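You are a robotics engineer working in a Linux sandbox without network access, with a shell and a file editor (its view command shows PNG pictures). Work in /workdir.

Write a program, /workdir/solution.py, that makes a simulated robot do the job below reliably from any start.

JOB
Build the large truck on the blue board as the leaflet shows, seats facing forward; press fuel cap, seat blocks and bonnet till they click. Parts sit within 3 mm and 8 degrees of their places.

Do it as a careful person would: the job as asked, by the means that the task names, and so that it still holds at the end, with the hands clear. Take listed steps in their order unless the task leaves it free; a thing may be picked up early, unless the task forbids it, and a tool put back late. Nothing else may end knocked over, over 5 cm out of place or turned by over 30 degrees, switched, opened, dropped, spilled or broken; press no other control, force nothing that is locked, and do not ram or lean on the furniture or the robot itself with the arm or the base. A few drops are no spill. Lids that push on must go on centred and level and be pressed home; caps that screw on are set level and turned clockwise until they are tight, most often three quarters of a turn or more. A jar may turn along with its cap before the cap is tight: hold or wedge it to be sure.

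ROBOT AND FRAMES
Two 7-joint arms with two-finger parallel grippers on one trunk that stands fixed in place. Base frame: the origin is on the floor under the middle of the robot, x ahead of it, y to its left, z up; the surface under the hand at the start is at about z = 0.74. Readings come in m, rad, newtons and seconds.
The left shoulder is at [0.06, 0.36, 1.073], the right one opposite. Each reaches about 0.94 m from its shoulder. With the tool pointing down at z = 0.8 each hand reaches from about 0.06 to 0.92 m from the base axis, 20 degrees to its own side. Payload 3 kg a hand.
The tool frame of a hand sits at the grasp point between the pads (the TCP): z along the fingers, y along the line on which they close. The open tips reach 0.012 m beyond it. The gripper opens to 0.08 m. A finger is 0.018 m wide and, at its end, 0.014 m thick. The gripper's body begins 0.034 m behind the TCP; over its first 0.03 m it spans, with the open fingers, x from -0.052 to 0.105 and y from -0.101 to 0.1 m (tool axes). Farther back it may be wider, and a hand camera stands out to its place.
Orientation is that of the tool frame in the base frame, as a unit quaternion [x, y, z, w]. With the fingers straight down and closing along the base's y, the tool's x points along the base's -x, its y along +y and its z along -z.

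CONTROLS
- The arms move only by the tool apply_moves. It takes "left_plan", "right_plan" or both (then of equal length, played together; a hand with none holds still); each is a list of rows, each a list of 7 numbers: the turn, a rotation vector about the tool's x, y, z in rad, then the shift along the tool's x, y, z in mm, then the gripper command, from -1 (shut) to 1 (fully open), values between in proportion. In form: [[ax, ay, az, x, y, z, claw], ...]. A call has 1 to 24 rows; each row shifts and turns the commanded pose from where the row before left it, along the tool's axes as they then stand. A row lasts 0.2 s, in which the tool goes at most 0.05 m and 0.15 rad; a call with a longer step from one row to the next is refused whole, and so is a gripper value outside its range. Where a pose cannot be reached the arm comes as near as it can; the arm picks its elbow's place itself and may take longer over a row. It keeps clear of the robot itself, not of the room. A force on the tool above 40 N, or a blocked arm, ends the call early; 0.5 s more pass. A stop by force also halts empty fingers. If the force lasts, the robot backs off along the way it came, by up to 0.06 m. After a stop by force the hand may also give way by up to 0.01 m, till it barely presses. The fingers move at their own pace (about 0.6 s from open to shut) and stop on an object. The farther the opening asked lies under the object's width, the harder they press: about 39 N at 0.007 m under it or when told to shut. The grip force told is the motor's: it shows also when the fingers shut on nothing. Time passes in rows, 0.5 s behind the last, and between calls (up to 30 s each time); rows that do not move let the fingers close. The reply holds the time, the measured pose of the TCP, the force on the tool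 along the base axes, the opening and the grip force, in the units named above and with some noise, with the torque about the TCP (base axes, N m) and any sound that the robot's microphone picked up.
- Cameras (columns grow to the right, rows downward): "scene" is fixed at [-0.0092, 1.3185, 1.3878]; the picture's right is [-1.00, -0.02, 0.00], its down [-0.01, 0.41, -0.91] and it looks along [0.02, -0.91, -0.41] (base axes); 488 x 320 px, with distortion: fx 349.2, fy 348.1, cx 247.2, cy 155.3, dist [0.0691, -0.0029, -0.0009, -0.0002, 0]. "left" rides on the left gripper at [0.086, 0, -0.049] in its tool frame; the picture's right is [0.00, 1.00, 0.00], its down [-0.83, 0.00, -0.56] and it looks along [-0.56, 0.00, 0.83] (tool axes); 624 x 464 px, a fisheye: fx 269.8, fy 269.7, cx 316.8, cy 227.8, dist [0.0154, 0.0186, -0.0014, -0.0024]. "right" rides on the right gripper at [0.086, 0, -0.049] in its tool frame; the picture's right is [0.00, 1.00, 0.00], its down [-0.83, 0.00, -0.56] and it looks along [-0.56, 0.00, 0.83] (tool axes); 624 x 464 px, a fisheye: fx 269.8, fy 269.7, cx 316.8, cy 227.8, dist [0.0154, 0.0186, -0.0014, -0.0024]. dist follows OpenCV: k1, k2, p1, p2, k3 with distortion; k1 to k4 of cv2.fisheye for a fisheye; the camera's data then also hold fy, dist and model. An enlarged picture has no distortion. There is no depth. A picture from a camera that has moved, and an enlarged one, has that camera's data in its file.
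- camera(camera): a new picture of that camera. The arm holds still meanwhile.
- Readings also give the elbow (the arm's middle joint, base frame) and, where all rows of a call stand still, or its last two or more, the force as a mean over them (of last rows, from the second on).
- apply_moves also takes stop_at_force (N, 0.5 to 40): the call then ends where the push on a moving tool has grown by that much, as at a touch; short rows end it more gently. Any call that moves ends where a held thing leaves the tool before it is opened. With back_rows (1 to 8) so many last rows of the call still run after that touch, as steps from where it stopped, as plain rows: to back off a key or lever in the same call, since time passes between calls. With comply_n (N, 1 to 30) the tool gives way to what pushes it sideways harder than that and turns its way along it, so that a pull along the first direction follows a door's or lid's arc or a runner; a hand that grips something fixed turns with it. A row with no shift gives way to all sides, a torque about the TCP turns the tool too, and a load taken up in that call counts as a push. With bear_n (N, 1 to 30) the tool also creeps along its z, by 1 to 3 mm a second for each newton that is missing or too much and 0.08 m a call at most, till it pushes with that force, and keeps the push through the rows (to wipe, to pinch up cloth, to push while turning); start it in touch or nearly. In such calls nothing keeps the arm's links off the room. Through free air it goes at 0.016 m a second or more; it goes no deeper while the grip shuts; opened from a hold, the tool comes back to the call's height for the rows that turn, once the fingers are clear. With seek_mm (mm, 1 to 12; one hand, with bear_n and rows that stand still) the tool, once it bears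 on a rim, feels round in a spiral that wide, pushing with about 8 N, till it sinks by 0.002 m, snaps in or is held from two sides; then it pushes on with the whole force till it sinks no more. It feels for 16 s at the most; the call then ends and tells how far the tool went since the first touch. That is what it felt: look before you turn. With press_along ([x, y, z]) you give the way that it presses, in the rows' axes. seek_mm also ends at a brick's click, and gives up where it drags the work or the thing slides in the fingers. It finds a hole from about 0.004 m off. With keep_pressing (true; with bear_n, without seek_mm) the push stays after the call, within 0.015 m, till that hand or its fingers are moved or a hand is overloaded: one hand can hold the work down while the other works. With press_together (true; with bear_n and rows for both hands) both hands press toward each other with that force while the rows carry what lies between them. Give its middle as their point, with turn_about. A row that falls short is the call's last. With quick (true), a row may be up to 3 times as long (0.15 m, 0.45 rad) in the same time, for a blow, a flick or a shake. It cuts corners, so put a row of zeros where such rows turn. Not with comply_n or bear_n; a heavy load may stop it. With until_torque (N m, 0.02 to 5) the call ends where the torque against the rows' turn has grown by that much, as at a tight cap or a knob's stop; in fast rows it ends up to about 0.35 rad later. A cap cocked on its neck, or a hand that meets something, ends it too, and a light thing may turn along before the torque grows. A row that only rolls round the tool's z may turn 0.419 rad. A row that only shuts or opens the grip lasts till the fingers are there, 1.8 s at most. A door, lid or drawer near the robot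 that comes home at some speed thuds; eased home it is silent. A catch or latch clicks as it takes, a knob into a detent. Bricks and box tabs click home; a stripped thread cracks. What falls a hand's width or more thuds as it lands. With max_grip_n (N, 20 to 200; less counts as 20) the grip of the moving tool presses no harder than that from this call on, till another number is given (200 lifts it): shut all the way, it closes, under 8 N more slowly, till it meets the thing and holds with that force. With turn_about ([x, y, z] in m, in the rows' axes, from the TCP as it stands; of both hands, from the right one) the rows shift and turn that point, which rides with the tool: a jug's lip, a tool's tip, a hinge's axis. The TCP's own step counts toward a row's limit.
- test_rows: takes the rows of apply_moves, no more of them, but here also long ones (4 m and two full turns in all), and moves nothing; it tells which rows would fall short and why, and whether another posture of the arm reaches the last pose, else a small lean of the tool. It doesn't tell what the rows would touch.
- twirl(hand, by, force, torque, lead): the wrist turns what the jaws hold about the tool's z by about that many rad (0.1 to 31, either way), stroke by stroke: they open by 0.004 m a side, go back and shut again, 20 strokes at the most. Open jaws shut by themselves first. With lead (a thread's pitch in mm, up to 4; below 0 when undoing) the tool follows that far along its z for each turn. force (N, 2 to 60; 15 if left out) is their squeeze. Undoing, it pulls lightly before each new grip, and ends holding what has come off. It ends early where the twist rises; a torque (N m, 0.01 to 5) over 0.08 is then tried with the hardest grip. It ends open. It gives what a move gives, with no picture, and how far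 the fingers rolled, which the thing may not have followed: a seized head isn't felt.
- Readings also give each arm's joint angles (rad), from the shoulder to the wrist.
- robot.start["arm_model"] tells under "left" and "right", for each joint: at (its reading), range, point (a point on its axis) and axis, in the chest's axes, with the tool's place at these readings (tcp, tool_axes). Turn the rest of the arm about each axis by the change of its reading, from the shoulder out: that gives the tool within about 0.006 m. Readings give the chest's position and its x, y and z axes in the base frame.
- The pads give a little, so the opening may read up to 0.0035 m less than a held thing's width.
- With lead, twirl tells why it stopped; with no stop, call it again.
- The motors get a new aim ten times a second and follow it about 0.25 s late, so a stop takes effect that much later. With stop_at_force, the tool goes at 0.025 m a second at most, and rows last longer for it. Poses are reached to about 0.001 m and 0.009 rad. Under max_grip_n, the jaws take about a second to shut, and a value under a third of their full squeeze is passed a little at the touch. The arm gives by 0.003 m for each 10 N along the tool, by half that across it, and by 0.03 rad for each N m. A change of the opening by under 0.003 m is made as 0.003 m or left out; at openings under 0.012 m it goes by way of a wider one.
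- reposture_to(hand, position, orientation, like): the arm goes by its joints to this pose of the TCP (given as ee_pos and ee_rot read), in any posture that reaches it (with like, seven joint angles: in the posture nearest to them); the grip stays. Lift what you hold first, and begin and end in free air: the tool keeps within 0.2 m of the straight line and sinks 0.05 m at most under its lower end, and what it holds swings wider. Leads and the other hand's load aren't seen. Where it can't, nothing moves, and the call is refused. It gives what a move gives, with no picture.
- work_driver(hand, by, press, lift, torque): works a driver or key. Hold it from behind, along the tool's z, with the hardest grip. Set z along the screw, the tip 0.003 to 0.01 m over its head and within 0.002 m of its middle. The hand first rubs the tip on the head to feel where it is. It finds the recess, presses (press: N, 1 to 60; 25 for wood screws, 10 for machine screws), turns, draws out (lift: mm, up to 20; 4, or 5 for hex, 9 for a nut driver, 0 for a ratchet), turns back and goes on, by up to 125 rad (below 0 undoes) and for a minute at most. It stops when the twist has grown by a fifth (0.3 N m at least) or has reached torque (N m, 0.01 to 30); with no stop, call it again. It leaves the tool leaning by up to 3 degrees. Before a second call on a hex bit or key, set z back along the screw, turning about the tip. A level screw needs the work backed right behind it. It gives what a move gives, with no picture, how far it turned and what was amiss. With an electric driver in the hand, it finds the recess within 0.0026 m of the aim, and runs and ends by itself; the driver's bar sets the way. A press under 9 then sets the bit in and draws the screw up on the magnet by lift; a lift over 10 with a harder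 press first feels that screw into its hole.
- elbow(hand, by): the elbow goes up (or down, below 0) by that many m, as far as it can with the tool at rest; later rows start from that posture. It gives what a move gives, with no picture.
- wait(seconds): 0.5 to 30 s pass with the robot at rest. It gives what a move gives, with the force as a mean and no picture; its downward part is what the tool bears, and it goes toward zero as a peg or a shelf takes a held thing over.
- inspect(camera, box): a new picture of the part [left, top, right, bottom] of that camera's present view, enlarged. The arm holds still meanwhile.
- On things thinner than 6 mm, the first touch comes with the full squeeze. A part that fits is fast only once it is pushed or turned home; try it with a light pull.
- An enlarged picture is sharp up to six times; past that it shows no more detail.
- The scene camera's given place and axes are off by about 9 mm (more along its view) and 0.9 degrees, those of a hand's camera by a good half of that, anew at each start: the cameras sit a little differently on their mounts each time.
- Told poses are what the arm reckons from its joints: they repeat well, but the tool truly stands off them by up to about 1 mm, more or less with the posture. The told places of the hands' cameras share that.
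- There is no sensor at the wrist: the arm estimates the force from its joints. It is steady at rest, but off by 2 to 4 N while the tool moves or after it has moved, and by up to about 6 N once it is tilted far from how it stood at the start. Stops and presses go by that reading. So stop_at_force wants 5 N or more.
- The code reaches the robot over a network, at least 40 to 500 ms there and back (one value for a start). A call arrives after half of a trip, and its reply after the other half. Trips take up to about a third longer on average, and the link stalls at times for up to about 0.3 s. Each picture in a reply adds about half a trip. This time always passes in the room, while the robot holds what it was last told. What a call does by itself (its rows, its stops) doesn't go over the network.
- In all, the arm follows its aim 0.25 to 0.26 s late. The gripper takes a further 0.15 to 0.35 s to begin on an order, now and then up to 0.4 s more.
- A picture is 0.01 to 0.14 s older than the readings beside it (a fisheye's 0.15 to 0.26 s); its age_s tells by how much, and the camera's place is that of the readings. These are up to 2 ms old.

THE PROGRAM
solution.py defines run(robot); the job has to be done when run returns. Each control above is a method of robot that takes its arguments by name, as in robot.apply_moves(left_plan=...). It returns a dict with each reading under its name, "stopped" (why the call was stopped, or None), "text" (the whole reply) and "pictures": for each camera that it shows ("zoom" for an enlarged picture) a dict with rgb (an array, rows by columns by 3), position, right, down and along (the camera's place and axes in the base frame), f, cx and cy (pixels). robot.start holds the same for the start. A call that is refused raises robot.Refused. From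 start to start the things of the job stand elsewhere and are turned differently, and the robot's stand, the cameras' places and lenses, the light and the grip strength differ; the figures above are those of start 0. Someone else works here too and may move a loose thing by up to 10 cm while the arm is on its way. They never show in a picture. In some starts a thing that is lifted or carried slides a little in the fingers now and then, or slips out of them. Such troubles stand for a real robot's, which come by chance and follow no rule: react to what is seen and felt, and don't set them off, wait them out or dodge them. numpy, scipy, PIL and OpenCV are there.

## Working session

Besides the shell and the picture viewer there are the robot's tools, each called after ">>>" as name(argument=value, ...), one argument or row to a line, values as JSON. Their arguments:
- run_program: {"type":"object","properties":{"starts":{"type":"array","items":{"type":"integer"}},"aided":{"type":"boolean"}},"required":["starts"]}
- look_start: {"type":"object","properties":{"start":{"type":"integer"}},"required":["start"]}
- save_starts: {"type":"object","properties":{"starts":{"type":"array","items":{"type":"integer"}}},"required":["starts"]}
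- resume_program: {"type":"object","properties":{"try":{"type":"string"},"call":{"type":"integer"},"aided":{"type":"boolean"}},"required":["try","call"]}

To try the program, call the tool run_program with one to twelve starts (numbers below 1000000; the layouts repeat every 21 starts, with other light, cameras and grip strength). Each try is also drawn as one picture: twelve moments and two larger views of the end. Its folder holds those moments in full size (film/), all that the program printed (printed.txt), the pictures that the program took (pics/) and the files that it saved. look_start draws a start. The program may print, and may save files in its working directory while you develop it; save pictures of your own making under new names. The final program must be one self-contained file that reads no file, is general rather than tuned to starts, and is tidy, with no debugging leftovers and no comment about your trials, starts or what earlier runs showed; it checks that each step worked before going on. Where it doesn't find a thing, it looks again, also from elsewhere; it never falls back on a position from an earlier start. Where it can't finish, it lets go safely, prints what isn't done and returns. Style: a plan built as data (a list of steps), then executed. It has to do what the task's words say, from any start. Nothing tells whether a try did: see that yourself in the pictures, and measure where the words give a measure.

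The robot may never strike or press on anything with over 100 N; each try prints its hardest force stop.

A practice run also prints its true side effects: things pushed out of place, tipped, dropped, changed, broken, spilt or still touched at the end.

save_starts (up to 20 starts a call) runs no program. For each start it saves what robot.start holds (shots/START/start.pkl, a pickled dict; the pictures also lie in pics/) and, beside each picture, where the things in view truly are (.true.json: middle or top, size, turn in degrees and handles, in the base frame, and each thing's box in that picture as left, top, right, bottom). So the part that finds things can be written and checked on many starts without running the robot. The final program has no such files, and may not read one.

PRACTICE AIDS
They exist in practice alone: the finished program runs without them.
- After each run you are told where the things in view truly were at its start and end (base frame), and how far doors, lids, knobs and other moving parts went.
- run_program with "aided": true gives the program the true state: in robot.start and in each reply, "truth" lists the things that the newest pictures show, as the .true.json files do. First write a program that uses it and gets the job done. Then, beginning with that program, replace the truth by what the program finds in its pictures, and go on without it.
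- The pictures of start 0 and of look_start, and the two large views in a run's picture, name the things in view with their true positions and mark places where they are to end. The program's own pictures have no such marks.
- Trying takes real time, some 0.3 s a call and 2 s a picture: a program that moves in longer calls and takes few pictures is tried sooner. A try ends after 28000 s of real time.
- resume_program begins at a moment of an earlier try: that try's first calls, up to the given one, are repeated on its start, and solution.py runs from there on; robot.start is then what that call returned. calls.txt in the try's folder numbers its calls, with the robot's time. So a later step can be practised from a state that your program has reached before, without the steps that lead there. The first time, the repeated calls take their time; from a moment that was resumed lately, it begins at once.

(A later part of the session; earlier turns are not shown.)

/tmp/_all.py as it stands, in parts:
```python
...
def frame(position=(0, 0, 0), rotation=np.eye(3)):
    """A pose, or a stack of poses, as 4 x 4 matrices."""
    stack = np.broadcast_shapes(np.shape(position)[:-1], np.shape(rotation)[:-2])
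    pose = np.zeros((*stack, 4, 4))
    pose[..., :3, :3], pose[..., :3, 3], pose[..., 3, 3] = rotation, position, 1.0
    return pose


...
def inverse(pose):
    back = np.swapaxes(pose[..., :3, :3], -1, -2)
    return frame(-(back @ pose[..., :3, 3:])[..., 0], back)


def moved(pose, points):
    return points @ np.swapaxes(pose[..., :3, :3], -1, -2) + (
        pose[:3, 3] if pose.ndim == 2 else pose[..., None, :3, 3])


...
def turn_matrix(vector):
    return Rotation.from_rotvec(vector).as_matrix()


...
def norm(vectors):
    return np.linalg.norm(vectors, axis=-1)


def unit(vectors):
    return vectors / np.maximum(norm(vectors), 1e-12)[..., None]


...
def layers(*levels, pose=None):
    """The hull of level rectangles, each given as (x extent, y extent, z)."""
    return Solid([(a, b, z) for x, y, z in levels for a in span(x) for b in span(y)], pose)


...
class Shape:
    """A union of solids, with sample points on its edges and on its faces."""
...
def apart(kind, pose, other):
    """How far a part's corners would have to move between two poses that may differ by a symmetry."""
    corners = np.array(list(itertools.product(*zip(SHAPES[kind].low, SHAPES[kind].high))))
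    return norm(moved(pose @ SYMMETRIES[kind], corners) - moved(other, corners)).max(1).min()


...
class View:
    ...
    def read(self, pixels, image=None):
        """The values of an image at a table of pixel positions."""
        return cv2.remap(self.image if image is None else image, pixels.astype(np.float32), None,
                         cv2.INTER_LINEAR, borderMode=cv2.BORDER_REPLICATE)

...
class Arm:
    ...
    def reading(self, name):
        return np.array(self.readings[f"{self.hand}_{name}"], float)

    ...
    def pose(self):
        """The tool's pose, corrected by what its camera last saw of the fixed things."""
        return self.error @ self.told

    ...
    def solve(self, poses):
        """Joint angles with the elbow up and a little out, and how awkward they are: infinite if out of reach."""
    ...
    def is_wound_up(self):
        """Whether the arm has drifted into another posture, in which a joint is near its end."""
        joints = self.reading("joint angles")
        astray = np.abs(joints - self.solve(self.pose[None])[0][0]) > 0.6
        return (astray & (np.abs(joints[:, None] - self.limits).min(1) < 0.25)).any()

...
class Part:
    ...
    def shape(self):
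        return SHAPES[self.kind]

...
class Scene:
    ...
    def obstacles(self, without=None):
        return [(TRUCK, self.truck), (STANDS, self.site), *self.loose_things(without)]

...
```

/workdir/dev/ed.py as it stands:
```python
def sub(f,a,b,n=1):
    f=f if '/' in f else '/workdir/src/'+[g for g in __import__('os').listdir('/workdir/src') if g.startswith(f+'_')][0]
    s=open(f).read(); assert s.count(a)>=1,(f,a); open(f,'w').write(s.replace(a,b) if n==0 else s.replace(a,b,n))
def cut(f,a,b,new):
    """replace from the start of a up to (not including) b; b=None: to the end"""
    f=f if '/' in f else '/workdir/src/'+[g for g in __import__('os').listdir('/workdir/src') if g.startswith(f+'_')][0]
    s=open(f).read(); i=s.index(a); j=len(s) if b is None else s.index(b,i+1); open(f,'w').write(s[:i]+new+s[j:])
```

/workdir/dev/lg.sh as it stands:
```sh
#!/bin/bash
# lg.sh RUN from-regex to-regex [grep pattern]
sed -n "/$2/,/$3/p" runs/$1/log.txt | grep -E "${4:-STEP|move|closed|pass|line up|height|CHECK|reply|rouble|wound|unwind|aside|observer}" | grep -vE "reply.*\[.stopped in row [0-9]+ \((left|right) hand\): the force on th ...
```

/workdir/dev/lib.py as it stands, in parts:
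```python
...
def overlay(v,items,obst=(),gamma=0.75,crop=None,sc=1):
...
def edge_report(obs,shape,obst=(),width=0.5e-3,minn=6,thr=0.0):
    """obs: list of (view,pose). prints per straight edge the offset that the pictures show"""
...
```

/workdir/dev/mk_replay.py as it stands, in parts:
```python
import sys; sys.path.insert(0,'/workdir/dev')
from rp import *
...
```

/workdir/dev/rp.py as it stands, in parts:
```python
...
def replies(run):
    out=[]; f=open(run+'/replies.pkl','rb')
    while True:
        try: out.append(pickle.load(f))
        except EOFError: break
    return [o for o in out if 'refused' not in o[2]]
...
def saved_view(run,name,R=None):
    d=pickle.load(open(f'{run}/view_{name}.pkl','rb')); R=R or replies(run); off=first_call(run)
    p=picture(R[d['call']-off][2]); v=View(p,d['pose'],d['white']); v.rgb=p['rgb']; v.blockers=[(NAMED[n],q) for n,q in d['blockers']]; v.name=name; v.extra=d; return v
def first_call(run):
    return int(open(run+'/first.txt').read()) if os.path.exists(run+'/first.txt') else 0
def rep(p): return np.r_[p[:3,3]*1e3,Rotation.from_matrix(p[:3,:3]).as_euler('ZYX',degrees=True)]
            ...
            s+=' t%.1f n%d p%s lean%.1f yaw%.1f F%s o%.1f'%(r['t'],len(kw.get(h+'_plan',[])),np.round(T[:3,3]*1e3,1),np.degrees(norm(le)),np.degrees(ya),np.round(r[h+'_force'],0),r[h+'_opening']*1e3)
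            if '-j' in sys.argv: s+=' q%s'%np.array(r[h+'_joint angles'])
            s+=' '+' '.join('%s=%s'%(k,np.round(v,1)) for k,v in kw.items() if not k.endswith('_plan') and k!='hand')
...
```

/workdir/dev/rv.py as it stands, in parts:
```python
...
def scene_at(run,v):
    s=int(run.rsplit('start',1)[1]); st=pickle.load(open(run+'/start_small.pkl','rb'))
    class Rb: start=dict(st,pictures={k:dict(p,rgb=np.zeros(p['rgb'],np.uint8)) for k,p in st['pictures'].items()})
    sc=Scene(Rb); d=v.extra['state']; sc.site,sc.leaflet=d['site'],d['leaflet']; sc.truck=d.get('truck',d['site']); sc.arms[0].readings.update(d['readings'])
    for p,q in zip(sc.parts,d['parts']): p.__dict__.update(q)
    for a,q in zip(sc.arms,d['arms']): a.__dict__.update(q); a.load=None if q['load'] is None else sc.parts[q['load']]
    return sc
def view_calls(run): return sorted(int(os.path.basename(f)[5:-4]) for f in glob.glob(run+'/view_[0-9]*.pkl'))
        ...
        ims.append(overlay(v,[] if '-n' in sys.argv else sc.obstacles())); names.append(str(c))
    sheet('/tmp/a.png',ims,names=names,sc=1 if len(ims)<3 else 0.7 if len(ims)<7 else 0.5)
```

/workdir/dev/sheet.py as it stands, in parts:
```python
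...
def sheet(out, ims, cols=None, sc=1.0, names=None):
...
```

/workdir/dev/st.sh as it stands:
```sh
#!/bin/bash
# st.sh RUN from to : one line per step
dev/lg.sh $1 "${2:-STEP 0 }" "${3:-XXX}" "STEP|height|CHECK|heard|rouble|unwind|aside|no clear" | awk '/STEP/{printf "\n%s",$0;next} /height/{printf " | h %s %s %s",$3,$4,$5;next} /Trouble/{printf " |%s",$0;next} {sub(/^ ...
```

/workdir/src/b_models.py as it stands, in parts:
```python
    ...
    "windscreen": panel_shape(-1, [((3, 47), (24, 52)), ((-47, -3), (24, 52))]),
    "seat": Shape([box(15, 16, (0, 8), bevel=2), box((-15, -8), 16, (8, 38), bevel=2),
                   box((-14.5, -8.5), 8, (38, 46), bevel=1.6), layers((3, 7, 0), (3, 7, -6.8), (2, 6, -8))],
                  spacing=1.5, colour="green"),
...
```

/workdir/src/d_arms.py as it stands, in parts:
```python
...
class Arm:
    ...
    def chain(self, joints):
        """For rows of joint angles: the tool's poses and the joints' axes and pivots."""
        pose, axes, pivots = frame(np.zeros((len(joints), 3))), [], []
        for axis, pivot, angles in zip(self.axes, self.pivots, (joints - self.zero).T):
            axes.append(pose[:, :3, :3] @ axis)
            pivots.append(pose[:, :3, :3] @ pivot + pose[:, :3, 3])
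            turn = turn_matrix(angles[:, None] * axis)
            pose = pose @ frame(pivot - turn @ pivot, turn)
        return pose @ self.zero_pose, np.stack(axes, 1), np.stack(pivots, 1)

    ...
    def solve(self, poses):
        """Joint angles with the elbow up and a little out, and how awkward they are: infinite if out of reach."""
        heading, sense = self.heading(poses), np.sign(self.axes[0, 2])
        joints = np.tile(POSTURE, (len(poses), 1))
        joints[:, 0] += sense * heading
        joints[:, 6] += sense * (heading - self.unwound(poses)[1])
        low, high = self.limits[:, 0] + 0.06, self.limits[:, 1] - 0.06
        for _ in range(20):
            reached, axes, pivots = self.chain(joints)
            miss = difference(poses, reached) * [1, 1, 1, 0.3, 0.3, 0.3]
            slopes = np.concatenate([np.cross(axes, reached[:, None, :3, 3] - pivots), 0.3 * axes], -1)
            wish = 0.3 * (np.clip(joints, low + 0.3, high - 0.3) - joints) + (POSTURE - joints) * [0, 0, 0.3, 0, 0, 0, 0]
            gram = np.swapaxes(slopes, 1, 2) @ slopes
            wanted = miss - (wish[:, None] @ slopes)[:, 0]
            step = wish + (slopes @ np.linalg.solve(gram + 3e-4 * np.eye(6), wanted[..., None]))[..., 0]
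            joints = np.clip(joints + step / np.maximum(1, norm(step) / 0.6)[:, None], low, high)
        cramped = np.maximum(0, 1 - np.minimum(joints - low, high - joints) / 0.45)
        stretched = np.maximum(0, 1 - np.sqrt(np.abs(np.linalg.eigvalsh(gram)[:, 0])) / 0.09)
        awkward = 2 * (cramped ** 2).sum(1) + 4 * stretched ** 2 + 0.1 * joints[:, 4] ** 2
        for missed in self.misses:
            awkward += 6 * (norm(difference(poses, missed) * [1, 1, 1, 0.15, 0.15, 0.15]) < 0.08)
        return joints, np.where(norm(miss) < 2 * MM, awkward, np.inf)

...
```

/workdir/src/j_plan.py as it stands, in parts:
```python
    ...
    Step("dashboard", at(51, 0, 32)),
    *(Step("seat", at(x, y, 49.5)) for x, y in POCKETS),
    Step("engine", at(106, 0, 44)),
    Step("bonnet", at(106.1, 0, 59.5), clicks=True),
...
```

```bash
cd /workdir && export OMP_NUM_THREADS=1 OPENBLAS_NUM_THREADS=1 && cat >> dev/rv.py <<'E'
def scene_cp(run,name,call=None,R=None):
    class V: extra=dict(state=pickle.load(open(f'{run}/cp_{name}.pkl','rb')))
    sc=scene_at(run,V)
    if call: sc.arms[0].readings.update((R or replies(run))[call-first_call(run)][2])
    return sc
E
cat > /tmp/x.py <<'E'
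import sys; sys.path.insert(0,'/workdir/dev')
from rv import *
run='runs/019_start1'; R=replies(run)
sc=scene_cp(run,'s18',800,R); l,r=sc.arms
print(r.limits.T, r.pivots*1e3)
print(r.solve(r.pose[None]), r.reading('joint angles'), r.is_wound_up())
print(R[786][2]['text'][-700:])
roof=[p for p in sc.parts if p.kind=='roof'][0]; print(rep(roof.pose))
# goals of 786/787
def goal(c,hand):
    p=R[c-1][2]; T=frame(p[hand+'_ee_pos'],Rotation.from_quat(p[hand+'_ee_rot']).as_matrix()); out=[]
    for row in R[c][1][hand+'_plan']:
        T=T@frame(np.array(row[3:6])*MM,turn_matrix(row[:3])); out.append(T)
    return np.array(out)
G=goal(786,'right'); j,a=r.solve(G)
for g,jj,aa in list(zip(G,j,a))[::3]: print(rep(g),jj,round(aa,1))
print(R[785][2]['right_joint angles'])
# all "out of reach" events
for rn in ('019_start0','019_start1','014_start0','014_start1'):
    RR=replies('runs/'+rn)
    for i,(n,kw,rr) in enumerate(RR):
        ks=[k for k in rr if 'reach' in k]
        if ks:
            h=ks[0].split()[0]; print(rn,i,ks[0][:30],np.array(rr[h+'_ee_pos'])*1e3,np.array(rr[h+'_joint angles']))
E
python3 /tmp/x.py
```

```text
[[-2.86 -1.73 -2.86  0.1  -2.86 -0.58 -3.65]
 [ 2.86  1.73  2.86  3.04  2.86  3.12  2.08]] [[  59.93 -360.01 1073.  ]
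 [  59.93 -360.01 1073.  ]
 [  79.03 -354.42 1388.4 ]
 [ 155.74 -324.63 1383.2 ]
 [ 513.16 -185.7  1298.1 ]
 [ 513.16 -185.7  1298.1 ]
 [ 595.17 -153.82 1191.1 ]]
(array([[ 0.75, -0.83,  0.52,  2.98,  0.09,  0.25,  0.46]]), array([inf])) [ 0.57 -0.89  0.84  3.02  0.69  0.31  0.06] False
t_joint angles: [-0.148, 0.026, 0.901, 2.461, -0.051, 0.665, -0.78]
left_elbow: [0.1291, 0.3048, 1.388]
right_ee_pos: [0.2408, -0.0058, 1.0393]
right_ee_rot: [-0.244, 0.922, 0.077, 0.291]
right_force: [0.0, -1.1, 3.5]
right_moment: [0.14, 0.44, -0.03]
right_opening: 0.0361
right_grip_force: 0.0
right_joint angles: [0.553, -0.759, 0.757, 2.927, 0.26, 0.349, 0.534]
right_elbow: [-0.1177, -0.4031, 1.343]
right hand out of reach, approached as far as the arm can: row 1 (row 1: the arm would meet the other arm; short by 0.028 m and 0.0 rad)
right joints allow a turn about the tool's z of: [0.0, 0.0]
chest position: [-0.0, 0.0, 1.073]
chest axes: [[1.0, 0.0, 0.0], [0.0, 1.0, 0.0], [0.0, 0.0, 1.0]]
[ 331.6  -297.83  745.61  157.89    0.29    0.25]
[ 240.67   -5.78 1067.02 -150.35   35.03 -180.  ] [ 0.71 -0.75  0.52  2.9  -0.05  0.43  0.72] 1.3
[ 240.57   -5.74 1149.88 -150.35   35.03 -180.  ] [ 0.67 -0.88  0.5   2.74  0.08  0.68  0.54] 0.5
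[ 240.48   -5.69 1232.75 -150.35   35.03 -180.  ] [ 0.6  -0.92  0.48  2.55  0.12  0.89  0.45] 0.0
[ 266.14  -12.76 1232.78 -139.81   31.31 -178.21] [ 0.48 -0.9   0.48  2.52  0.3   0.92  0.09] 0.0
[ 304.63  -23.36 1232.83 -124.74   26.97 -177.92] [ 0.3  -0.84  0.48  2.45  0.5   1.03 -0.41] 0.0
[ 343.12  -33.96 1232.88 -110.02   24.82 -179.32] [ 0.12 -0.75  0.49  2.36  0.64  1.16 -0.83] 0.0
[ 381.61  -44.56 1232.93  -95.36   25.23  178.84] [-0.03 -0.62  0.51  2.24  0.71  1.3  -1.2 ] 0.1
[ 420.1   -55.16 1232.98  -80.57   28.15  177.85] [-0.15 -0.46  0.53  2.11  0.73  1.42 -1.51] 0.1
[0.553, -0.759, 0.757, 2.927, 0.26, 0.349, 0.534]
019_start0 535 left hand out of reach, approa [ 332.7  106.3 1007. ] [ 0.03 -0.85  0.79  2.95  1.46  0.75 -1.18]
019_start0 1048 left hand out of reach, approa [ 488.5   43.5 1093.8] [-0.67 -0.48  1.1   2.3   1.07  1.03 -1.56]
019_start0 1049 left hand out of reach, approa [ 488.8   43.3 1093.8] [-0.67 -0.48  1.1   2.29  1.07  1.03 -1.56]
019_start1 216 right hand out of reach, appro [ 376.4  -82.3 1007.9] [ 0.7  -0.4   0.01  2.74  0.15  0.57 -0.4 ]
019_start1 318 right hand out of reach, appro [449.1  -4.6 942.1] [-0.56  0.23  1.37  2.56  0.75 -0.01 -1.18]
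019_start1 319 right hand out of reach, appro [449.1  -4.3 942.2] [-0.56  0.23  1.37  2.56  0.75 -0.01 -1.18]
019_start1 563 left hand out of reach, approa [ 339.9 -115.1  811.2] [ 2.85 -1.72 -1.64  2.11 -1.74  1.56 -1.22]
019_start1 786 right hand out of reach, appro [ 240.8   -5.8 1039.3] [ 0.55 -0.76  0.76  2.93  0.26  0.35  0.53]
014_start0 36 right hand out of reach, appro [ 360.5 -600.1 1065. ] [-2.85  0.78  2.28  2.55 -0.6   1.23  0.35]
014_start0 47 left hand out of reach, approa [ 361.   599.6 1068. ] [-2.85  0.77  2.29  2.54 -0.59  1.24  0.35]
014_start1 35 right hand out of reach, appro [ 363.1 -600.  1066.1] [-2.83  0.78  2.27  2.54 -0.61  1.23  0.35]
014_start1 46 left hand out of reach, approa [ 362.   598.7 1068.5] [-2.85  0.78  2.29  2.54 -0.59  1.24  0.35]
014_start1 236 left hand out of reach, approa [ 358.6  599.  1067.8] [-2.83  0.81  2.27  2.55 -0.63  1.25  0.38]
014_start1 239 right hand out of reach, appro [438.8  53.8 858.9] [ 2.85 -0.84 -1.98  2.1  -1.01  0.93 -0.1 ]
014_start1 265 right hand out of reach, appro [473.6 103.6 852.6] [ 2.85 -1.6  -1.58  1.85 -1.6   1.55  0.1 ]
014_start1 273 right hand out of reach, appro [473.7 103.4 852.4] [ 2.85 -1.6  -1.58  1.85 -1.6   1.55  0.1 ]
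014_start1 281 right hand out of reach, appro [475.3 103.5 852.5] [ 2.85 -1.59 -1.59  1.84 -1.6   1.55  0.08]
014_start1 289 right hand out of reach, appro [475.6 103.7 852.4] [ 2.86 -1.59 -1.59  1.84 -1.6   1.55  0.09]
014_start1 297 right hand out of reach, appro [475.5 103.5 852.4] [ 2.85 -1.59 -1.59  1.84 -1.6   1.55  0.09]
014_start1 305 right hand out of reach, appro [477.1 103.3 852.3] [ 2.86 -1.59 -1.59  1.84 -1.59  1.54  0.06]
014_start1 313 right hand out of reach, appro [477.3 103.2 852.3] [ 2.86 -1.59 -1.59  1.84 -1.59  1.54  0.07]
014_start1 321 right hand out of reach, appro [477.2 103.2 852.3] [ 2.86 -1.59 -1.59  1.84 -1.59  1.54  0.07]
014_start1 329 right hand out of reach, appro [479.1 103.4 852.3] [ 2.86 -1.58 -1.59  1.83 -1.59  1.54  0.05]
014_start1 338 right hand out of reach, appro [479.1 103.3 852.3] [ 2.86 -1.58 -1.59  1.83 -1.59  1.54  0.05]
```

```bash
cd /workdir && export OMP_NUM_THREADS=1 OPENBLAS_NUM_THREADS=1 && python3 - <<'E'
import json,glob
d={}
for f in glob.glob('shots/*/pics/*.true.json'):
    for t in json.load(open(f))['things']:
        d.setdefault(t['name'],set()).add((tuple(t.get('size',())),tuple(t.get('foot_top_z',())) if t.get('tilt')==0 else None))
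for k,v in d.items(): print(k,v)
E
dev/st.sh 019_start1 | cut -c1-420; dev/st.sh 019_start0 "STEP 0 " "STEP 15" | cut -c1-420
```

```text
black dashboard {((0.028, 0.088, 0.053), (0.745, 0.798)), ((0.028, 0.088, 0.053), (0.74, 0.793)), ((0.028, 0.088, 0.053), None)}
green truck seat {((0.03, 0.032, 0.054), None), ((0.03, 0.032, 0.054), (0.746, 0.8))}
grey engine block {((0.044, 0.034, 0.019), None), ((0.044, 0.034, 0.019), (0.745, 0.764))}
truck windscreen {((0.013, 0.12, 0.058), (0.745, 0.803)), ((0.013, 0.12, 0.058), None)}
cab back panel {((0.013, 0.12, 0.058), (0.745, 0.803)), ((0.013, 0.12, 0.058), None)}
cab door panel {((0.05, 0.004, 0.072), (0.745, 0.817))}
cab roof {((0.144, 0.128, 0.022), None), ((0.144, 0.128, 0.022), (0.745, 0.767))}
large spare tyre {((0.052, 0.052, 0.02), None), ((0.052, 0.052, 0.02), (0.745, 0.765))}
red fuel cap {((0.017, 0.017, 0.014), (0.745, 0.759)), ((0.017, 0.017, 0.014), (0.74, 0.754))}
slotted seat block {((0.028, 0.03, 0.018), (0.745, 0.763))}

[55] 0 fuel cap | unwind | h 0.2 0.6 1.8 | snap | h -0.3 0.5 -1.7 | CHECK fuel cap 0.5 145 [0.1 -0.0 0.2 -2.0 -11.7 39.9 ]
[86] 1 seat block | h 0.0 0.3 5.4 | h 0.4 -0.1 5.0 | h 0.5 -0.1 4.6 | h 0.8 0.0 4.6 | h 0 -0.0 4.4 | h -0.2 0.0 4.6 | h 3.1 -0.4 0.6 | snap | h 3.1 -0.2 -1.3 | CHECK seat block 0.5 205 [1.4 2.0 -0.0 4.2 6.2 6.08]
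[137] 2 seat block | h 0.6 -1 1.4 | snap | h 0.4 -1.3 -1.1 | CHECK seat block 0.5 269 [0.2 -0.6 0.1 8.5 2.8 5.45]
[171] 3 seat block | no observer the right hand has no clear way | h 0.2 -0.4 0.8 | snap | h 0.5 -0.5 -0.3 | CHECK seat block 0.6 138 [0.1 -0.6 -1.2 -9.1 -17.7 5.83]
[201] 4 seat block | no observer the right hand has no clear way | h -0.0 -0.0 1.1 | snap | h 0.3 0.0 -0.4 | CHECK seat block 0.6 143 [1.4 -0.0 -1.5 -1.1 -28.3 3.09]
[226] 5 dashboard | h -0.1 0.3 -0.0 | CHECK dashboard 0.3 620 [0.0 0.9 -0.2 13.5 -4.6 1.77]
[253] 6 seat |[260] ! seat was not where it had been  | h -0.0 -1.0 9.9 | h -0.0 -0.9 9.9 | h 0.3 0.0 9.7 | h 0.4 0.1 9.7 | no observer the right hand has no clear way | no observer the right hand has no clear way | h 0.5 -0.1 9.6 | h 0.5 -0.2 9.5 | h -0.5 -2.0 0.8 | CHECK seat 0.3 267 [-0.3 -1.8 0.1 -53.2 0.4 1.77]
[330] 7 seat | h -0.2 0.2 9.6 | h -0.2 0.9 9.6 | h -0.7 0.0 9.8 | h -0.5 0.5 9.6 | h 0.0 1.5 2.1 | CHECK seat 0.2 832 [0.2 0.2 -0.3 9.6 -0.5 -2.31]
[396] 8 seat | h 0.3 0.0 1.5 | CHECK seat 0.3 788 [-0.2 -0.0 1.4 -0.5 11.8 1.34]
[443] 9 seat | h 0.0 0.2 1.5 | CHECK seat 0.2 800 [-0.0 0.4 1.5 2.4 7.4 1.55]
[490] 10 engine | aside engine right 34.0 0.0 [3 0 19 -180 -15 -180.] | aside engine right 34.0 0.0 [0 0 17 0 0 180.] | h -0.0 0.2 2.3 | CHECK engine 0.4 700 [-0.0 0.0 2.1 0 -4.0 0.75]
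[555] 11 bonnet | unwind | h 0.2 -0.1 2.0 | snap | h 0.2 -0.3 0.8 | CHECK bonnet 0.2 863 [0.1 0.0 1.2 11.3 3.1 -2.29]
[592] 12 back panel | h -0.1 -0.4 0.2 | CHECK back panel 0.5 466 [-0.3 0.6 0.1 29.9 1.3 -1.68]
[620] 13 windscreen | h 0.2 -0.2 0.0 | CHECK windscreen 0.5 454 [-0.4 0.1 0.0 -2.3 1.6 4.75]
[649] 14 door | h -0.1 -0.1 0.6 | CHECK door 0.6 148 [-0.3 -0.2 0.0 6.1 -1.8 -2.54]
[680] 15 door | h 0.1 -0.5 0.1 | CHECK door 0.5 175 [-0.9 0.0 0.1 0.8 11.4 -1.94]
[713] 16 door | no observer the right hand has no clear way | h 1.0 -1.1 29.1 | h 1.1 -0.7 29.1 | h 0.9 -1.4 29.2 | h 0.9 -1.6 28.9 | no observer the right hand has no clear way | h 1.1 -1.2 28.7 | h 1.1 -1.6 28.7 | h -0.2 0.6 25.1 | h -0.3 -0.5 -0.3 | CHECK door 0.4 128 [-0.5 -0.0 -0.1 0.8 25.6 -3.25]
[769] 17 door | no observer the right hand has no clear way | h -0.2 -0.5 -0.0 | CHECK door 0.5 60 [-0.1 0.8 0.5 1.1 0.2 0.62]
[798] 18 roof |[800] ! right hand has no clear way 

[54] 0 fuel cap | h -0.0 0.1 1.4 | snap | h -0.1 0.2 -2.5 | CHECK fuel cap 0.5 142 [0.0 0.0 0.2 -0.1 -1.0 20.99]
[87] 1 seat block | h 0.3 -0.2 1.7 | snap | h 0.2 0.2 -1.0 | CHECK seat block 0.7 132 [-0.0 0.2 0.0 6.5 -6.8 1.59]
[115] 2 seat block |[124] ! seat block was not where it had been  | h -0 0.0 1.1 | snap | h 0.0 0.7 -3.1 | CHECK seat block 0.7 160 [-0.1 -0.8 0.2 4.7 -0.2 0.11]
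[160] 3 seat block | h 0.6 -0.0 1.2 | snap | h 2.3 0.2 -6.1 | CHECK seat block 0.6 251 [-0 0.2 0.1 8.3 -0.7 -1.55]
[192] 4 seat block | aside seat block left 28.0 9.0 [-0 -11 18 104 -29 -179.] |[219] ! seat block was not where it had been  | h -0.1 0.1 1.4 | snap | h -0.4 -0.6 -0.2 | CHECK seat block 0.6 238 [-0.5 0.0 0.1 8.6 -0.3 -1.21]
[259] 5 dashboard | h -0.0 -0.3 0.1 | CHECK dashboard 0.4 595 [0.2 -0.5 -0.1 -5.8 0.8 2.3 ]
[289] 6 seat | h 0.1 0.3 1.6 | CHECK seat 0.3 755 [0.0 0.1 1.5 13.0 5.3 8.36]
[337] 7 seat | h -0.0 -0.2 0.5 | CHECK seat 0.4 624 [0.1 -0.0 1.3 4.7 0.5 1.82]
[367] 8 seat | h -0.0 0.5 9.6 | h -0.0 1.6 8.7 | h 0.8 -0.6 10.0 | h 0.7 0.2 8.9 | unwind | h -0.5 -0.3 9.8 | h -0.4 0.6 9.3 | h 0.2 1.8 -1.5 | CHECK seat 0.1 836 [0.4 -0.0 3.1 -124.2 33.0 18.02] |[441] ! seat did not stay in its place  | h 0.3 -0.5 1.5 | CHECK seat 0.3 792 [0.3 -0.3 1.3 4.4 1.5 -6.51]
[500] 9 seat | no observer the left hand has no clear way | h -0.2 0.1 0.9 | CHECK seat 0.4 522 [-0.5 -0.4 -0.1 -14.1 10.2 1.42]
[548] 10 engine |[559] ! right hand was stopped: : the held thing left the tool; the commanded pose is now the measured one  | h 0.3 0.1 2.0 | CHECK engine 0.5 660 [0.3 -0.3 2.0 -0.4 1.5 -0.64]
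[592] 11 bonnet | h -0.5 0.1 5.7 | h -0.3 0.0 1.6 | snap | h -0.4 -0.1 0.4 | CHECK bonnet 0.3 883 [-0.2 0.0 1.0 -3.2 2.0 -0.45]
[623] 12 back panel | h 0.0 0.2 -2.8 | CHECK back panel 0.6 410 [0.2 0.0 -0.1 17.1 0.8 -0.04]
[653] 13 windscreen | h -0.4 0.4 0.4 | CHECK windscreen 0.5 472 [0.0 -0.6 0.1 -37.5 1.0 1.13]
[684] 14 door | h 0.2 -0.0 0.4 | CHECK door 0.5 194 [0.0 -0.4 0.1 -5.5 -2.5 -3.81]
[717] 15 door
```

```bash
cd /workdir && export OMP_NUM_THREADS=1 OPENBLAS_NUM_THREADS=1 && cat > dev/obs.py <<'E'
import sys; sys.path.insert(0,'/workdir/dev')
from rv import *
def groups(kind,runs,modes=('held','lying','built'),maxd=0.3):
    """lists of (views, pose, obstacles, mode, tag)"""
    out=[]; shape=SHAPES[kind]
    for run in runs:
        run='runs/'+run; R=replies(run); C=view_calls(run); G={}
        for c in C:
            d=pickle.load(open(f'{run}/view_{c}.pkl','rb')); st=d['state']
            if not st or not any(p['kind']==kind for p in st['parts']): continue
            class V: extra=d
            sc=scene_at(run,V)
            for i,p in enumerate(sc.parts):
                if p.kind!=kind: continue
                arm=[a for a in sc.arms if a.load is p]
                pose=arm[0].load_pose if arm else p.pose
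                if pose is None: continue
                mode='held' if arm else 'built' if p.built else 'lying'
                if mode not in modes: continue
                cen=moved(pose,shape.centre); loc=moved(inverse(d['pose']),cen)
                if norm(loc)>maxd or unit(loc)[2]<(0.93 if mode=='built' else 0.985): continue
                key=(i,mode,c-(c-1 in C)) if mode!='lying' or c-1 in C or c+1 in C else (i,mode,c//25)
                G.setdefault(key,[]).append((c,pose,sc.obstacles(p),sc.truck))
        for key,g in G.items():
            if len(g)<2 or apart(kind,g[0][1],g[-1][1])>8*MM: continue
            out.append(dict(run=run,R=R,calls=[x[0] for x in g][-3:],pose=g[-1][1],obst=g[-1][2],mode=key[1],truck=g[-1][3]))
    return out
def load(g):
    if 'views' not in g: g['views']=[saved_view(g['run'],c,g['R']) for c in g['calls']]
    return g['views']
def refit_all(G,shape,thr=0.2,reach=3*MM):
    obs=[]
    for g in G:
        f=fit(load(g),shape,g['pose'],g['obst'],reach,slack=(0.002,0.05)); g['fit']=f
        if f.score>thr:
            for v in g['views']:
                v.blockers=[b for b in v.blockers if not getattr(v,'added',False) or True]
                obs.append((v,f.pose,g['obst']))
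    return obs
def report(obs,shape,**kw):
    import copy
    oo=[]
    for v,p,o in obs:
        w=copy.copy(v); w.blockers=list(v.blockers)+list(o); oo.append((w,p))
    edge_report(oo,shape,**kw)
E
cat > /tmp/x.py <<'E'
import sys; sys.path.insert(0,'/workdir/dev')
from obs import *
G=groups('seat',['019_start0','019_start1'],('held','lying'))
print(len(G),[ (g['mode'][0],g['calls'][0]) for g in G])
G=G[::2]
obs=refit_all(G,SHAPES['seat']); print([round(g['fit'].score,2) for g in G])
report(obs,SHAPES['seat'],width=1e-3)
ims=[overlay(v,[(SHAPES['seat'],p)],o,crop=420,sc=2) for v,p,o in obs[::max(1,len(obs)//9)][:9]]
sheet('/tmp/a.png',ims,names=['']*len(ims),sc=1)
E
time python3 /tmp/x.py
```

```text
2 [('l', 335), ('l', 498)]
[0.33]
x(14.0,0.0)>(14.0,-0.0)s5 x(16.0,2.0)>(16.2,1.7)s5 x(-16.0,6.0)>(-15.9,6.0)s5 x(16.0,6.0)>(16.1,6.0)s7 x(-14.0,8.0)>(-13.8,8.4)s5 x(14.0,8.0)>(13.9,8.3)s5 y(15.0,2.0)>(15.3,1.8)s7 y(15.0,6.0)>(15.0,5.9)s8 y(13.0,8.0)>(12.8,8.1)s4 y(-8.0,10.0)>(-8.0,10.3)s5 y(-15.0,36.0)>(-14.9,36.0)s5 y(-8.0,36.0)>(-8.0,35.9)s3 y(-13.0,38.0)>(-13.2,36.0)s4 y(-10.1,38.0)>(-9.7,37.6)s6 y(-10.0,38.0)>(-10.3,37.1)s2 y(-8.5,39.6)>(-9.4,37.9)s4 y(-14.5,44.4)>(-14.9,44.5)s9 y(-8.5,44.4)>(-9.4,42.1)s6 y(-12.9,46.0)>(-13.2,44.1)s4 y(-10.1,46.0)>(-11.0,45.7)s4 z(-8.0,-14.0)>(-8.1,-14.0)s6 z(-15.0,14.0)>(-14.9,13.9)s4 z(-8.0,14.0)>(-7.9,13.9)s2 z(-13.0,16.0)>(-13.3,16.2)s5 z(-10.0,16.0)>(-10.1,16.1)s0
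real	0m3.609s
user	0m3.007s
sys	0m0.490s
```

View /tmp/a.png

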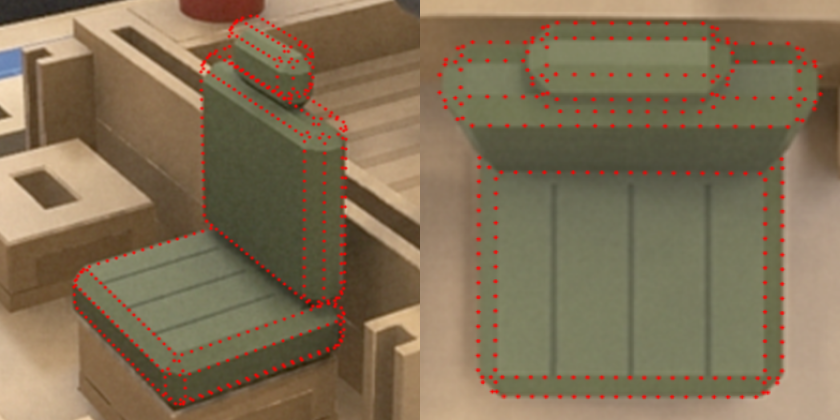

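```bash
cd /workdir && export OMP_NUM_THREADS=1 OPENBLAS_NUM_THREADS=1 && python3 - <<'E'
s=open('dev/obs.py').read()
s=s.replace("if norm(loc)>maxd or unit(loc)[2]<(0.93 if mode=='built' else 0.985): continue","""pic=R[c-first_call(run)][2]['pictures']['zoom']; uv=pic['f']*loc[:2]/loc[2]+[pic['cx'],pic['cy']]
                if norm(loc)>maxd or loc[2]<0 or norm(uv-312)>(200 if mode=='built' else 130): continue""")
open('dev/obs.py','w').write(s)
E
cat > /tmp/x.py <<'E'
import sys; sys.path.insert(0,'/workdir/dev')
from obs import *
G=groups('seat',['019_start0','019_start1'],('held','lying'))
print(len(G),[ (g['mode'][0],g['calls'][0]) for g in G])
S=Shape([box(15, 16, (0, 8), bevel=2), box((-15, -8), 16, (8, 36), bevel=2),
                   box((-14.5, -8.5), 8, (37, 44), bevel=1.6), layers((3, 7, 0), (3, 7, -8.8), (2, 6, -10))],
                  spacing=1.5, colour="green")
refit_all(G,SHAPES['seat']); print([round(g['fit'].score,2) for g in G])
obs=refit_all(G,S); print([round(g['fit'].score,2) for g in G])
report(obs,S,width=0.7e-3)
ims=[overlay(v,[(S,p)],o,crop=420,sc=2) for v,p,o in obs[1::max(1,len(obs)//9)][:9]]
sheet('/tmp/a.png',ims,names=['']*len(ims),sc=1)
E
time python3 /tmp/x.py
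```

```text
36 [('l', 291), ('h', 309), ('h', 326), ('h', 329), ('l', 335), ('l', 339), ('h', 359), ('l', 365), ('l', 376), ('h', 392), ('l', 453), ('h', 472), ('h', 489), ('h', 492), ('l', 498), ('l', 503), ('h', 523), ('l', 255), ('l', 270), ('h', 287), ('h', 302), ('h', 305), ('h', 310), ('h', 313), ('l', 333), ('h', 351), ('l', 400), ('h', 417), ('h', 432), ('h', 435), ('l', 441), ('l', 445), ('h', 463), ('h', 479), ('h', 482), ('l', 488)]
[0.34, 0.44, 0.32, 0.31, 0.33, 0.33, 0.42, 0.41, 0.46, 0.34, 0.35, 0.42, 0.39, 0.4, 0.38, 0.41, 0.33, np.float64(0.18), 0.4, 0.3, np.float64(0.26), np.float64(0.28), np.float64(0.25), np.float64(0.29), 0.3, 0.33, 0.31, 0.29, 0.31, 0.32, 0.29, 0.26, 0.37, 0.31, 0.31, 0.28]
[0.44, 0.46, 0.46, 0.44, 0.42, 0.44, 0.44, 0.44, 0.45, 0.44, 0.4, 0.42, 0.44, 0.46, 0.47, 0.45, 0.39, np.float64(0.21), 0.41, 0.3, np.float64(0.3), 0.33, np.float64(0.3), 0.35, 0.41, 0.32, 0.3, 0.28, 0.36, 0.36, 0.36, 0.29, 0.37, 0.36, 0.35, 0.35]
x(-6.0,-10.0)>(-6.0,-9.7)s4 x(6.0,-10.0)>(6.1,-9.7)s4 x(-7.0,-8.8)>(-7.0,-8.8)s3 x(7.0,-8.8)>(6.8,-9.0)s3 x(-14.0,0.0)>(-13.8,-0.8)s3 x(-7.0,0.0)>(-6.6,0.1)s2 x(7.0,0.0)>(6.6,-0.6)s3 x(14.0,0.0)>(13.9,-0.4)s3 x(-16.0,2.0)>(-16.0,1.4)s5 x(16.0,2.0)>(16.0,1.5)s4 x(-16.0,6.0)>(-16.0,5.9)s5 x(16.0,6.0)>(16.0,6.0)s4 x(-14.0,8.0)>(-13.8,8.2)s5 x(14.0,8.0)>(13.9,8.2)s3 x(-16.0,10.0)>(-16.0,10.2)s2 x(16.0,10.0)>(16.1,10.5)s3 x(-16.0,34.0)>(-16.0,33.9)s4 x(16.0,34.0)>(16.1,34.1)s4 x(-14.0,36.0)>(-13.8,36.2)s4 x(14.0,36.0)>(14.0,36.3)s3 x(-6.4,37.0)>(-7.7,37.7)s4 x(6.4,37.0)>(6.4,37.1)s2 x(-8.0,38.6)>(-8.0,37.9)s4 x(8.0,38.6)>(8.1,37.9)s3 x(-8.0,42.4)>(-8.0,42.4)s3 x(8.0,42.4)>(8.0,42.5)s3 x(-6.4,44.0)>(-6.2,44.3)s3 x(6.4,44.0)>(6.3,44.2)s2 y(-2.0,-10.0)>(-2.1,-9.6)s4 y(2.0,-10.0)>(2.2,-9.9)s4 y(-3.0,-8.8)>(-3.4,-8.6)s7 y(3.0,-8.8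)>(3.3,-8.7)s1 y(-13.0,0.0)>(-13.0,-0.4)s6 y(3.0,0.0)>(3.0,-0.4)s3 y(13.0,0.0)>(12.9,-0.7)s3 y(-15.0,2.0)>(-15.2,1.9)s6 y(15.0,2.0)>(15.2,1.4)s4 y(-15.0,6.0)>(-14.9,6.0)s5 y(15.0,6.0)>(15.1,6.0)s4 y(-13.0,8.0)>(-13.0,8.1)s6 y(-10.0,8.0)>(-10.9,7.9)s4 y(13.0,8.0)>(12.9,8.2)s4 y(-15.0,10.0)>(-15.2,9.8)s6 y(-8.0,10.0)>(-8.0,10.2)s5 y(-15.0,34.0)>(-15.0,33.9)s5 y(-8.0,34.0)>(-7.9,34.0)s4 y(-13.0,36.0)>(-12.8,36.1)s4 y(-10.0,36.0)>(-10.0,36.1)s4 y(-12.9,37.0)>(-11.4,36.4)s5 y(-10.1,37.0)>(-10.5,36.9)s3 y(-14.5,38.6)>(-13.8,37.5)s6 y(-8.5,38.6)>(-8.8,37.9)s4 y(-14.5,42.4)>(-14.6,42.3)s5 y(-8.5,42.4)>(-8.8,42.5)s3 y(-12.9,44.0)>(-12.7,44.1)s5 y(-10.1,44.0)>(-10.6,44.1)s3 z(-13.0,-16.0)>(-12.8,-15.9)s4 z(-10.0,-16.0)>(-10.2,-16.1)s5 z(13.0,-16.0)>(12.9,-16.1)s5 z(-15.0,-14.0)>(-14.9,-13.9)s6 z(-8.0,-14.0)>(-7.9,-13.9)s4 z(15.0,-14.0)>(15.0,-13.9)s4 z(-12.9,-8.0)>(-12.7,-8.0)s5 z(-10.1,-8.0)>(-10.7,-8.0)s5 z(-3.0,-7.0)>(-3.2,-6.8)s4 z(3.0,-7.0)>(3.1,-7.1)s4 z(-14.5,-6.4)>(-14.7,-6.2)s5 z(-8.5,-6.4)>(-8.8,-6.3)s3 z(-14.5,6.4)>(-14.4,6.2)s5 z(-8.5,6.4)>(-8.8,6.3)s3 z(-3.0,7.0)>(-2.8,7.0)s5 z(3.0,7.0)>(3.1,7.0)s4 z(-12.9,8.0)>(-13.0,7.9)s5 z(-10.1,8.0)>(-10.7,8.1)s4 z(-15.0,14.0)>(-14.9,13.9)s5 z(-8.0,14.0)>(-7.8,13.9)s4 z(15.0,14.0)>(15.2,13.9)s4 z(-13.0,16.0)>(-13.3,15.9)s5 z(-10.0,16.0)>(-10.1,16.0)s5 z(13.0,16.0)>(13.0,16.0)s4
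real	0m17.151s
user	0m15.908s
sys	0m1.260s
```

View /tmp/a.png

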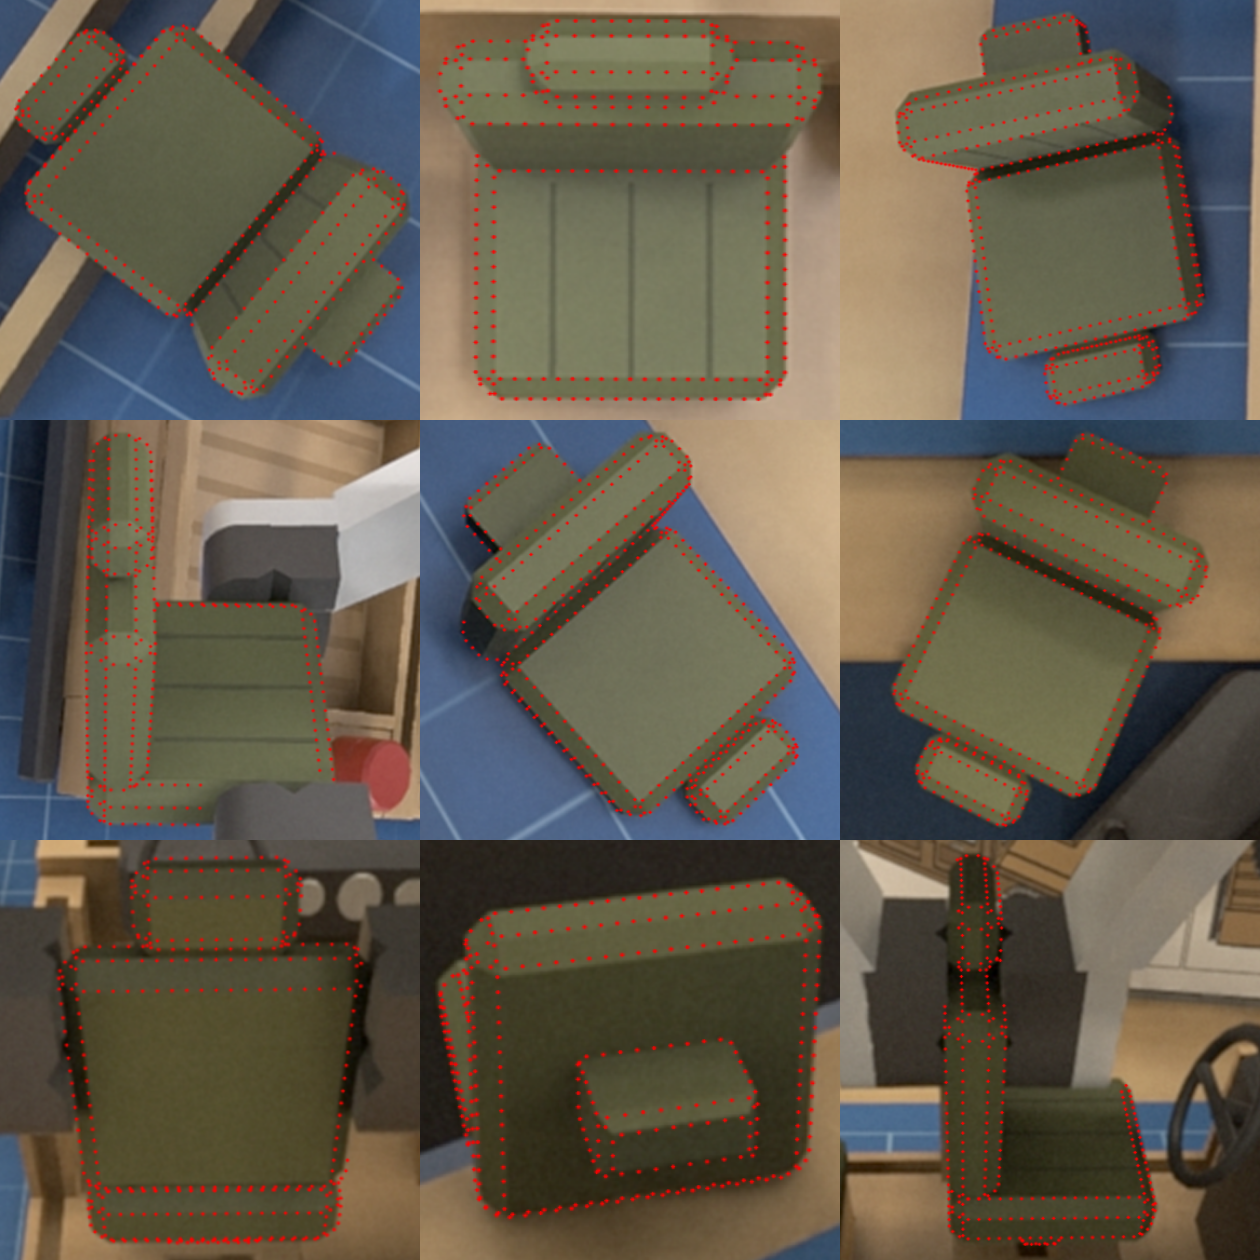

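```bash
cd /workdir && export OMP_NUM_THREADS=1 OPENBLAS_NUM_THREADS=1 && python3 - <<'E'
import sys; sys.path.insert(0,'dev')
from ed import *
sub('b','''    "seat": Shape([box(15, 16, (0, 8), bevel=2), box((-15, -8), 16, (8, 38), bevel=2),
                   box((-14.5, -8.5), 8, (38, 46), bevel=1.6), layers((3, 7, 0), (3, 7, -6.8), (2, 6, -8))],''','''    "seat": Shape([box(15, 16, (0, 8.8), bevel=2), box((-15, -8), 16, (8.8, 36.8), bevel=2),
                   box((-14.6, -8.8), 8, (36.8, 44.8), bevel=1.7), box(3, 7, (-9.1, 0))],''')
sub('j','at(x, y, 49.5)','at(x, y, 50)')
sub('j','at(106, 0, 44)','at(106, 0, 46)')
E
cat > /tmp/x.py <<'E'
import sys; sys.path.insert(0,'/workdir/dev')
from obs import *
ims=[]
for kind in sys.argv[1:]:
    G=groups(kind,['019_start0','019_start1','014_start0','014_start1','013_start1'],('held','lying')); G=G[::max(1,len(G)//14)]
    S=SHAPES[kind]
    obs=refit_all(G,S); print(kind,[(g['mode'][0],int(100*g['fit'].score)) for g in G])
    report(obs,S,width=0.8e-3,thr=0.35)
    ims+=[overlay(v,[(S,p)],o,crop=420,sc=2) for v,p,o in obs[1::max(1,len(obs)//3)][:3]]
sheet('/tmp/a.png',ims,names=['']*len(ims),sc=1)
E
time python3 /tmp/x.py bonnet engine dashboard
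```

```text
bonnet [('l', 42), ('l', 30), ('l', 41), ('l', 38)]
x(-36.5,0.0)>(-35.3,-1.5)s1 x(-41.4,10.7)>(-42.9,10.3)s1 x(-15.0,19.5)>(-15.2,18.6)s4 x(15.0,19.5)>(14.7,20.0)s4 x(-13.5,21.0)>(-14.3,21.2)s1 x(13.5,21.0)>(14.6,21.0)s2 y(-34.0,0.0)>(-34.4,1.5)s6 y(-34.6,6.5)>(-34.4,7.8)s4 z(34.6,-44.0)>(34.2,-44.2)s6 z(-34.0,-36.5)>(-34.2,-37.4)s2 z(-18.5,-15.0)>(-19.3,-15.3)s0 z(18.5,-15.0)>(18.6,-15.8)s3 z(-20.0,-13.5)>(-20.2,-14.4)s2 z(20.0,-13.5)>(20.0,-14.0)s4 z(-20.0,13.5)>(-20.3,14.1)s5 z(-34.0,36.5)>(-34.1,35.7)s3
engine [('h', 46), ('h', 47), ('l', 50), ('l', 43), ('h', 38), ('h', 41), ('l', 41), ('l', 43), ('l', 39)]
x(-16.0,13.4)>(-17.1,13.5)s4 x(-8.0,13.4)>(-8.3,12.7)s3 x(-16.0,16.8)>(-16.3,16.3)s5 x(8.0,16.8)>(7.9,16.4)s4 x(7.4,13.0)>(8.2,13.3)s7 x(-7.4,18.8)>(-7.8,18.1)s3 x(-7.4,18.8)>(-7.6,18.1)s3 x(7.4,18.8)>(7.5,18.2)s5 y(-22.0,1.0)>(-21.6,0.5)s6 y(22.0,1.0)>(20.8,-0.3)s5 y(-20.0,13.4)>(-19.3,13.1)s5 y(-20.0,16.8)>(-20.9,17.0)s5 y(-7.4,18.8)>(-7.5,18.0)s7 y(7.4,18.8)>(7.6,18.2)s5 y(-7.4,18.8)>(-7.5,18.0)s7 y(7.4,18.8)>(7.4,18.2)s6 z(22.0,-17.0)>(22.7,-16.9)s4 z(-20.0,-14.6)>(-20.5,-14.5)s2 z(20.0,-14.6)>(19.8,-15.1)s1 z(20.0,-9.4)>(20.6,-8.4)s1 z(-18.6,-8.0)>(-19.1,-7.9)s2 z(0.0,-7.5)>(0.9,-7.7)s3 z(0.0,7.5)>(0.3,8.0)s4 z(-18.6,8.0)>(-18.0,8.0)s3 z(18.6,8.0)>(18.2,7.8)s2 z(20.0,9.4)>(20.4,9.3)s1 z(-20.0,14.6)>(-20.6,14.5)s0 z(20.0,14.6)>(21.1,14.8)s2
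dashboard [('l', 55), ('h', 45), ('h', 41), ('l', 41), ('l', 37), ('l', 44), ('l', 41), ('l', 43), ('l', 41), ('l', 45)]
x(-42.0,1.0)>(-41.7,1.6)s5 x(42.0,1.0)>(41.6,0.8)s6 x(-42.0,26.2)>(-42.7,27.6)s2 y(7.0,1.0)>(7.2,1.8)s5 y(-7.0,26.2)>(-6.6,26.4)s2 y(7.0,26.2)>(6.6,25.9)s3 y(-22.5,28.3)>(-22.4,29.0)s5 y(-12.0,48.5)>(-12.8,48.5)s4 y(-12.9,49.0)>(-12.7,49.4)s4 y(-8.9,55.1)>(-9.7,55.4)s3 z(5.0,-44.0)>(5.5,-44.3)s0
real	0m12.479s
user	0m10.798s
sys	0m1.598s
```

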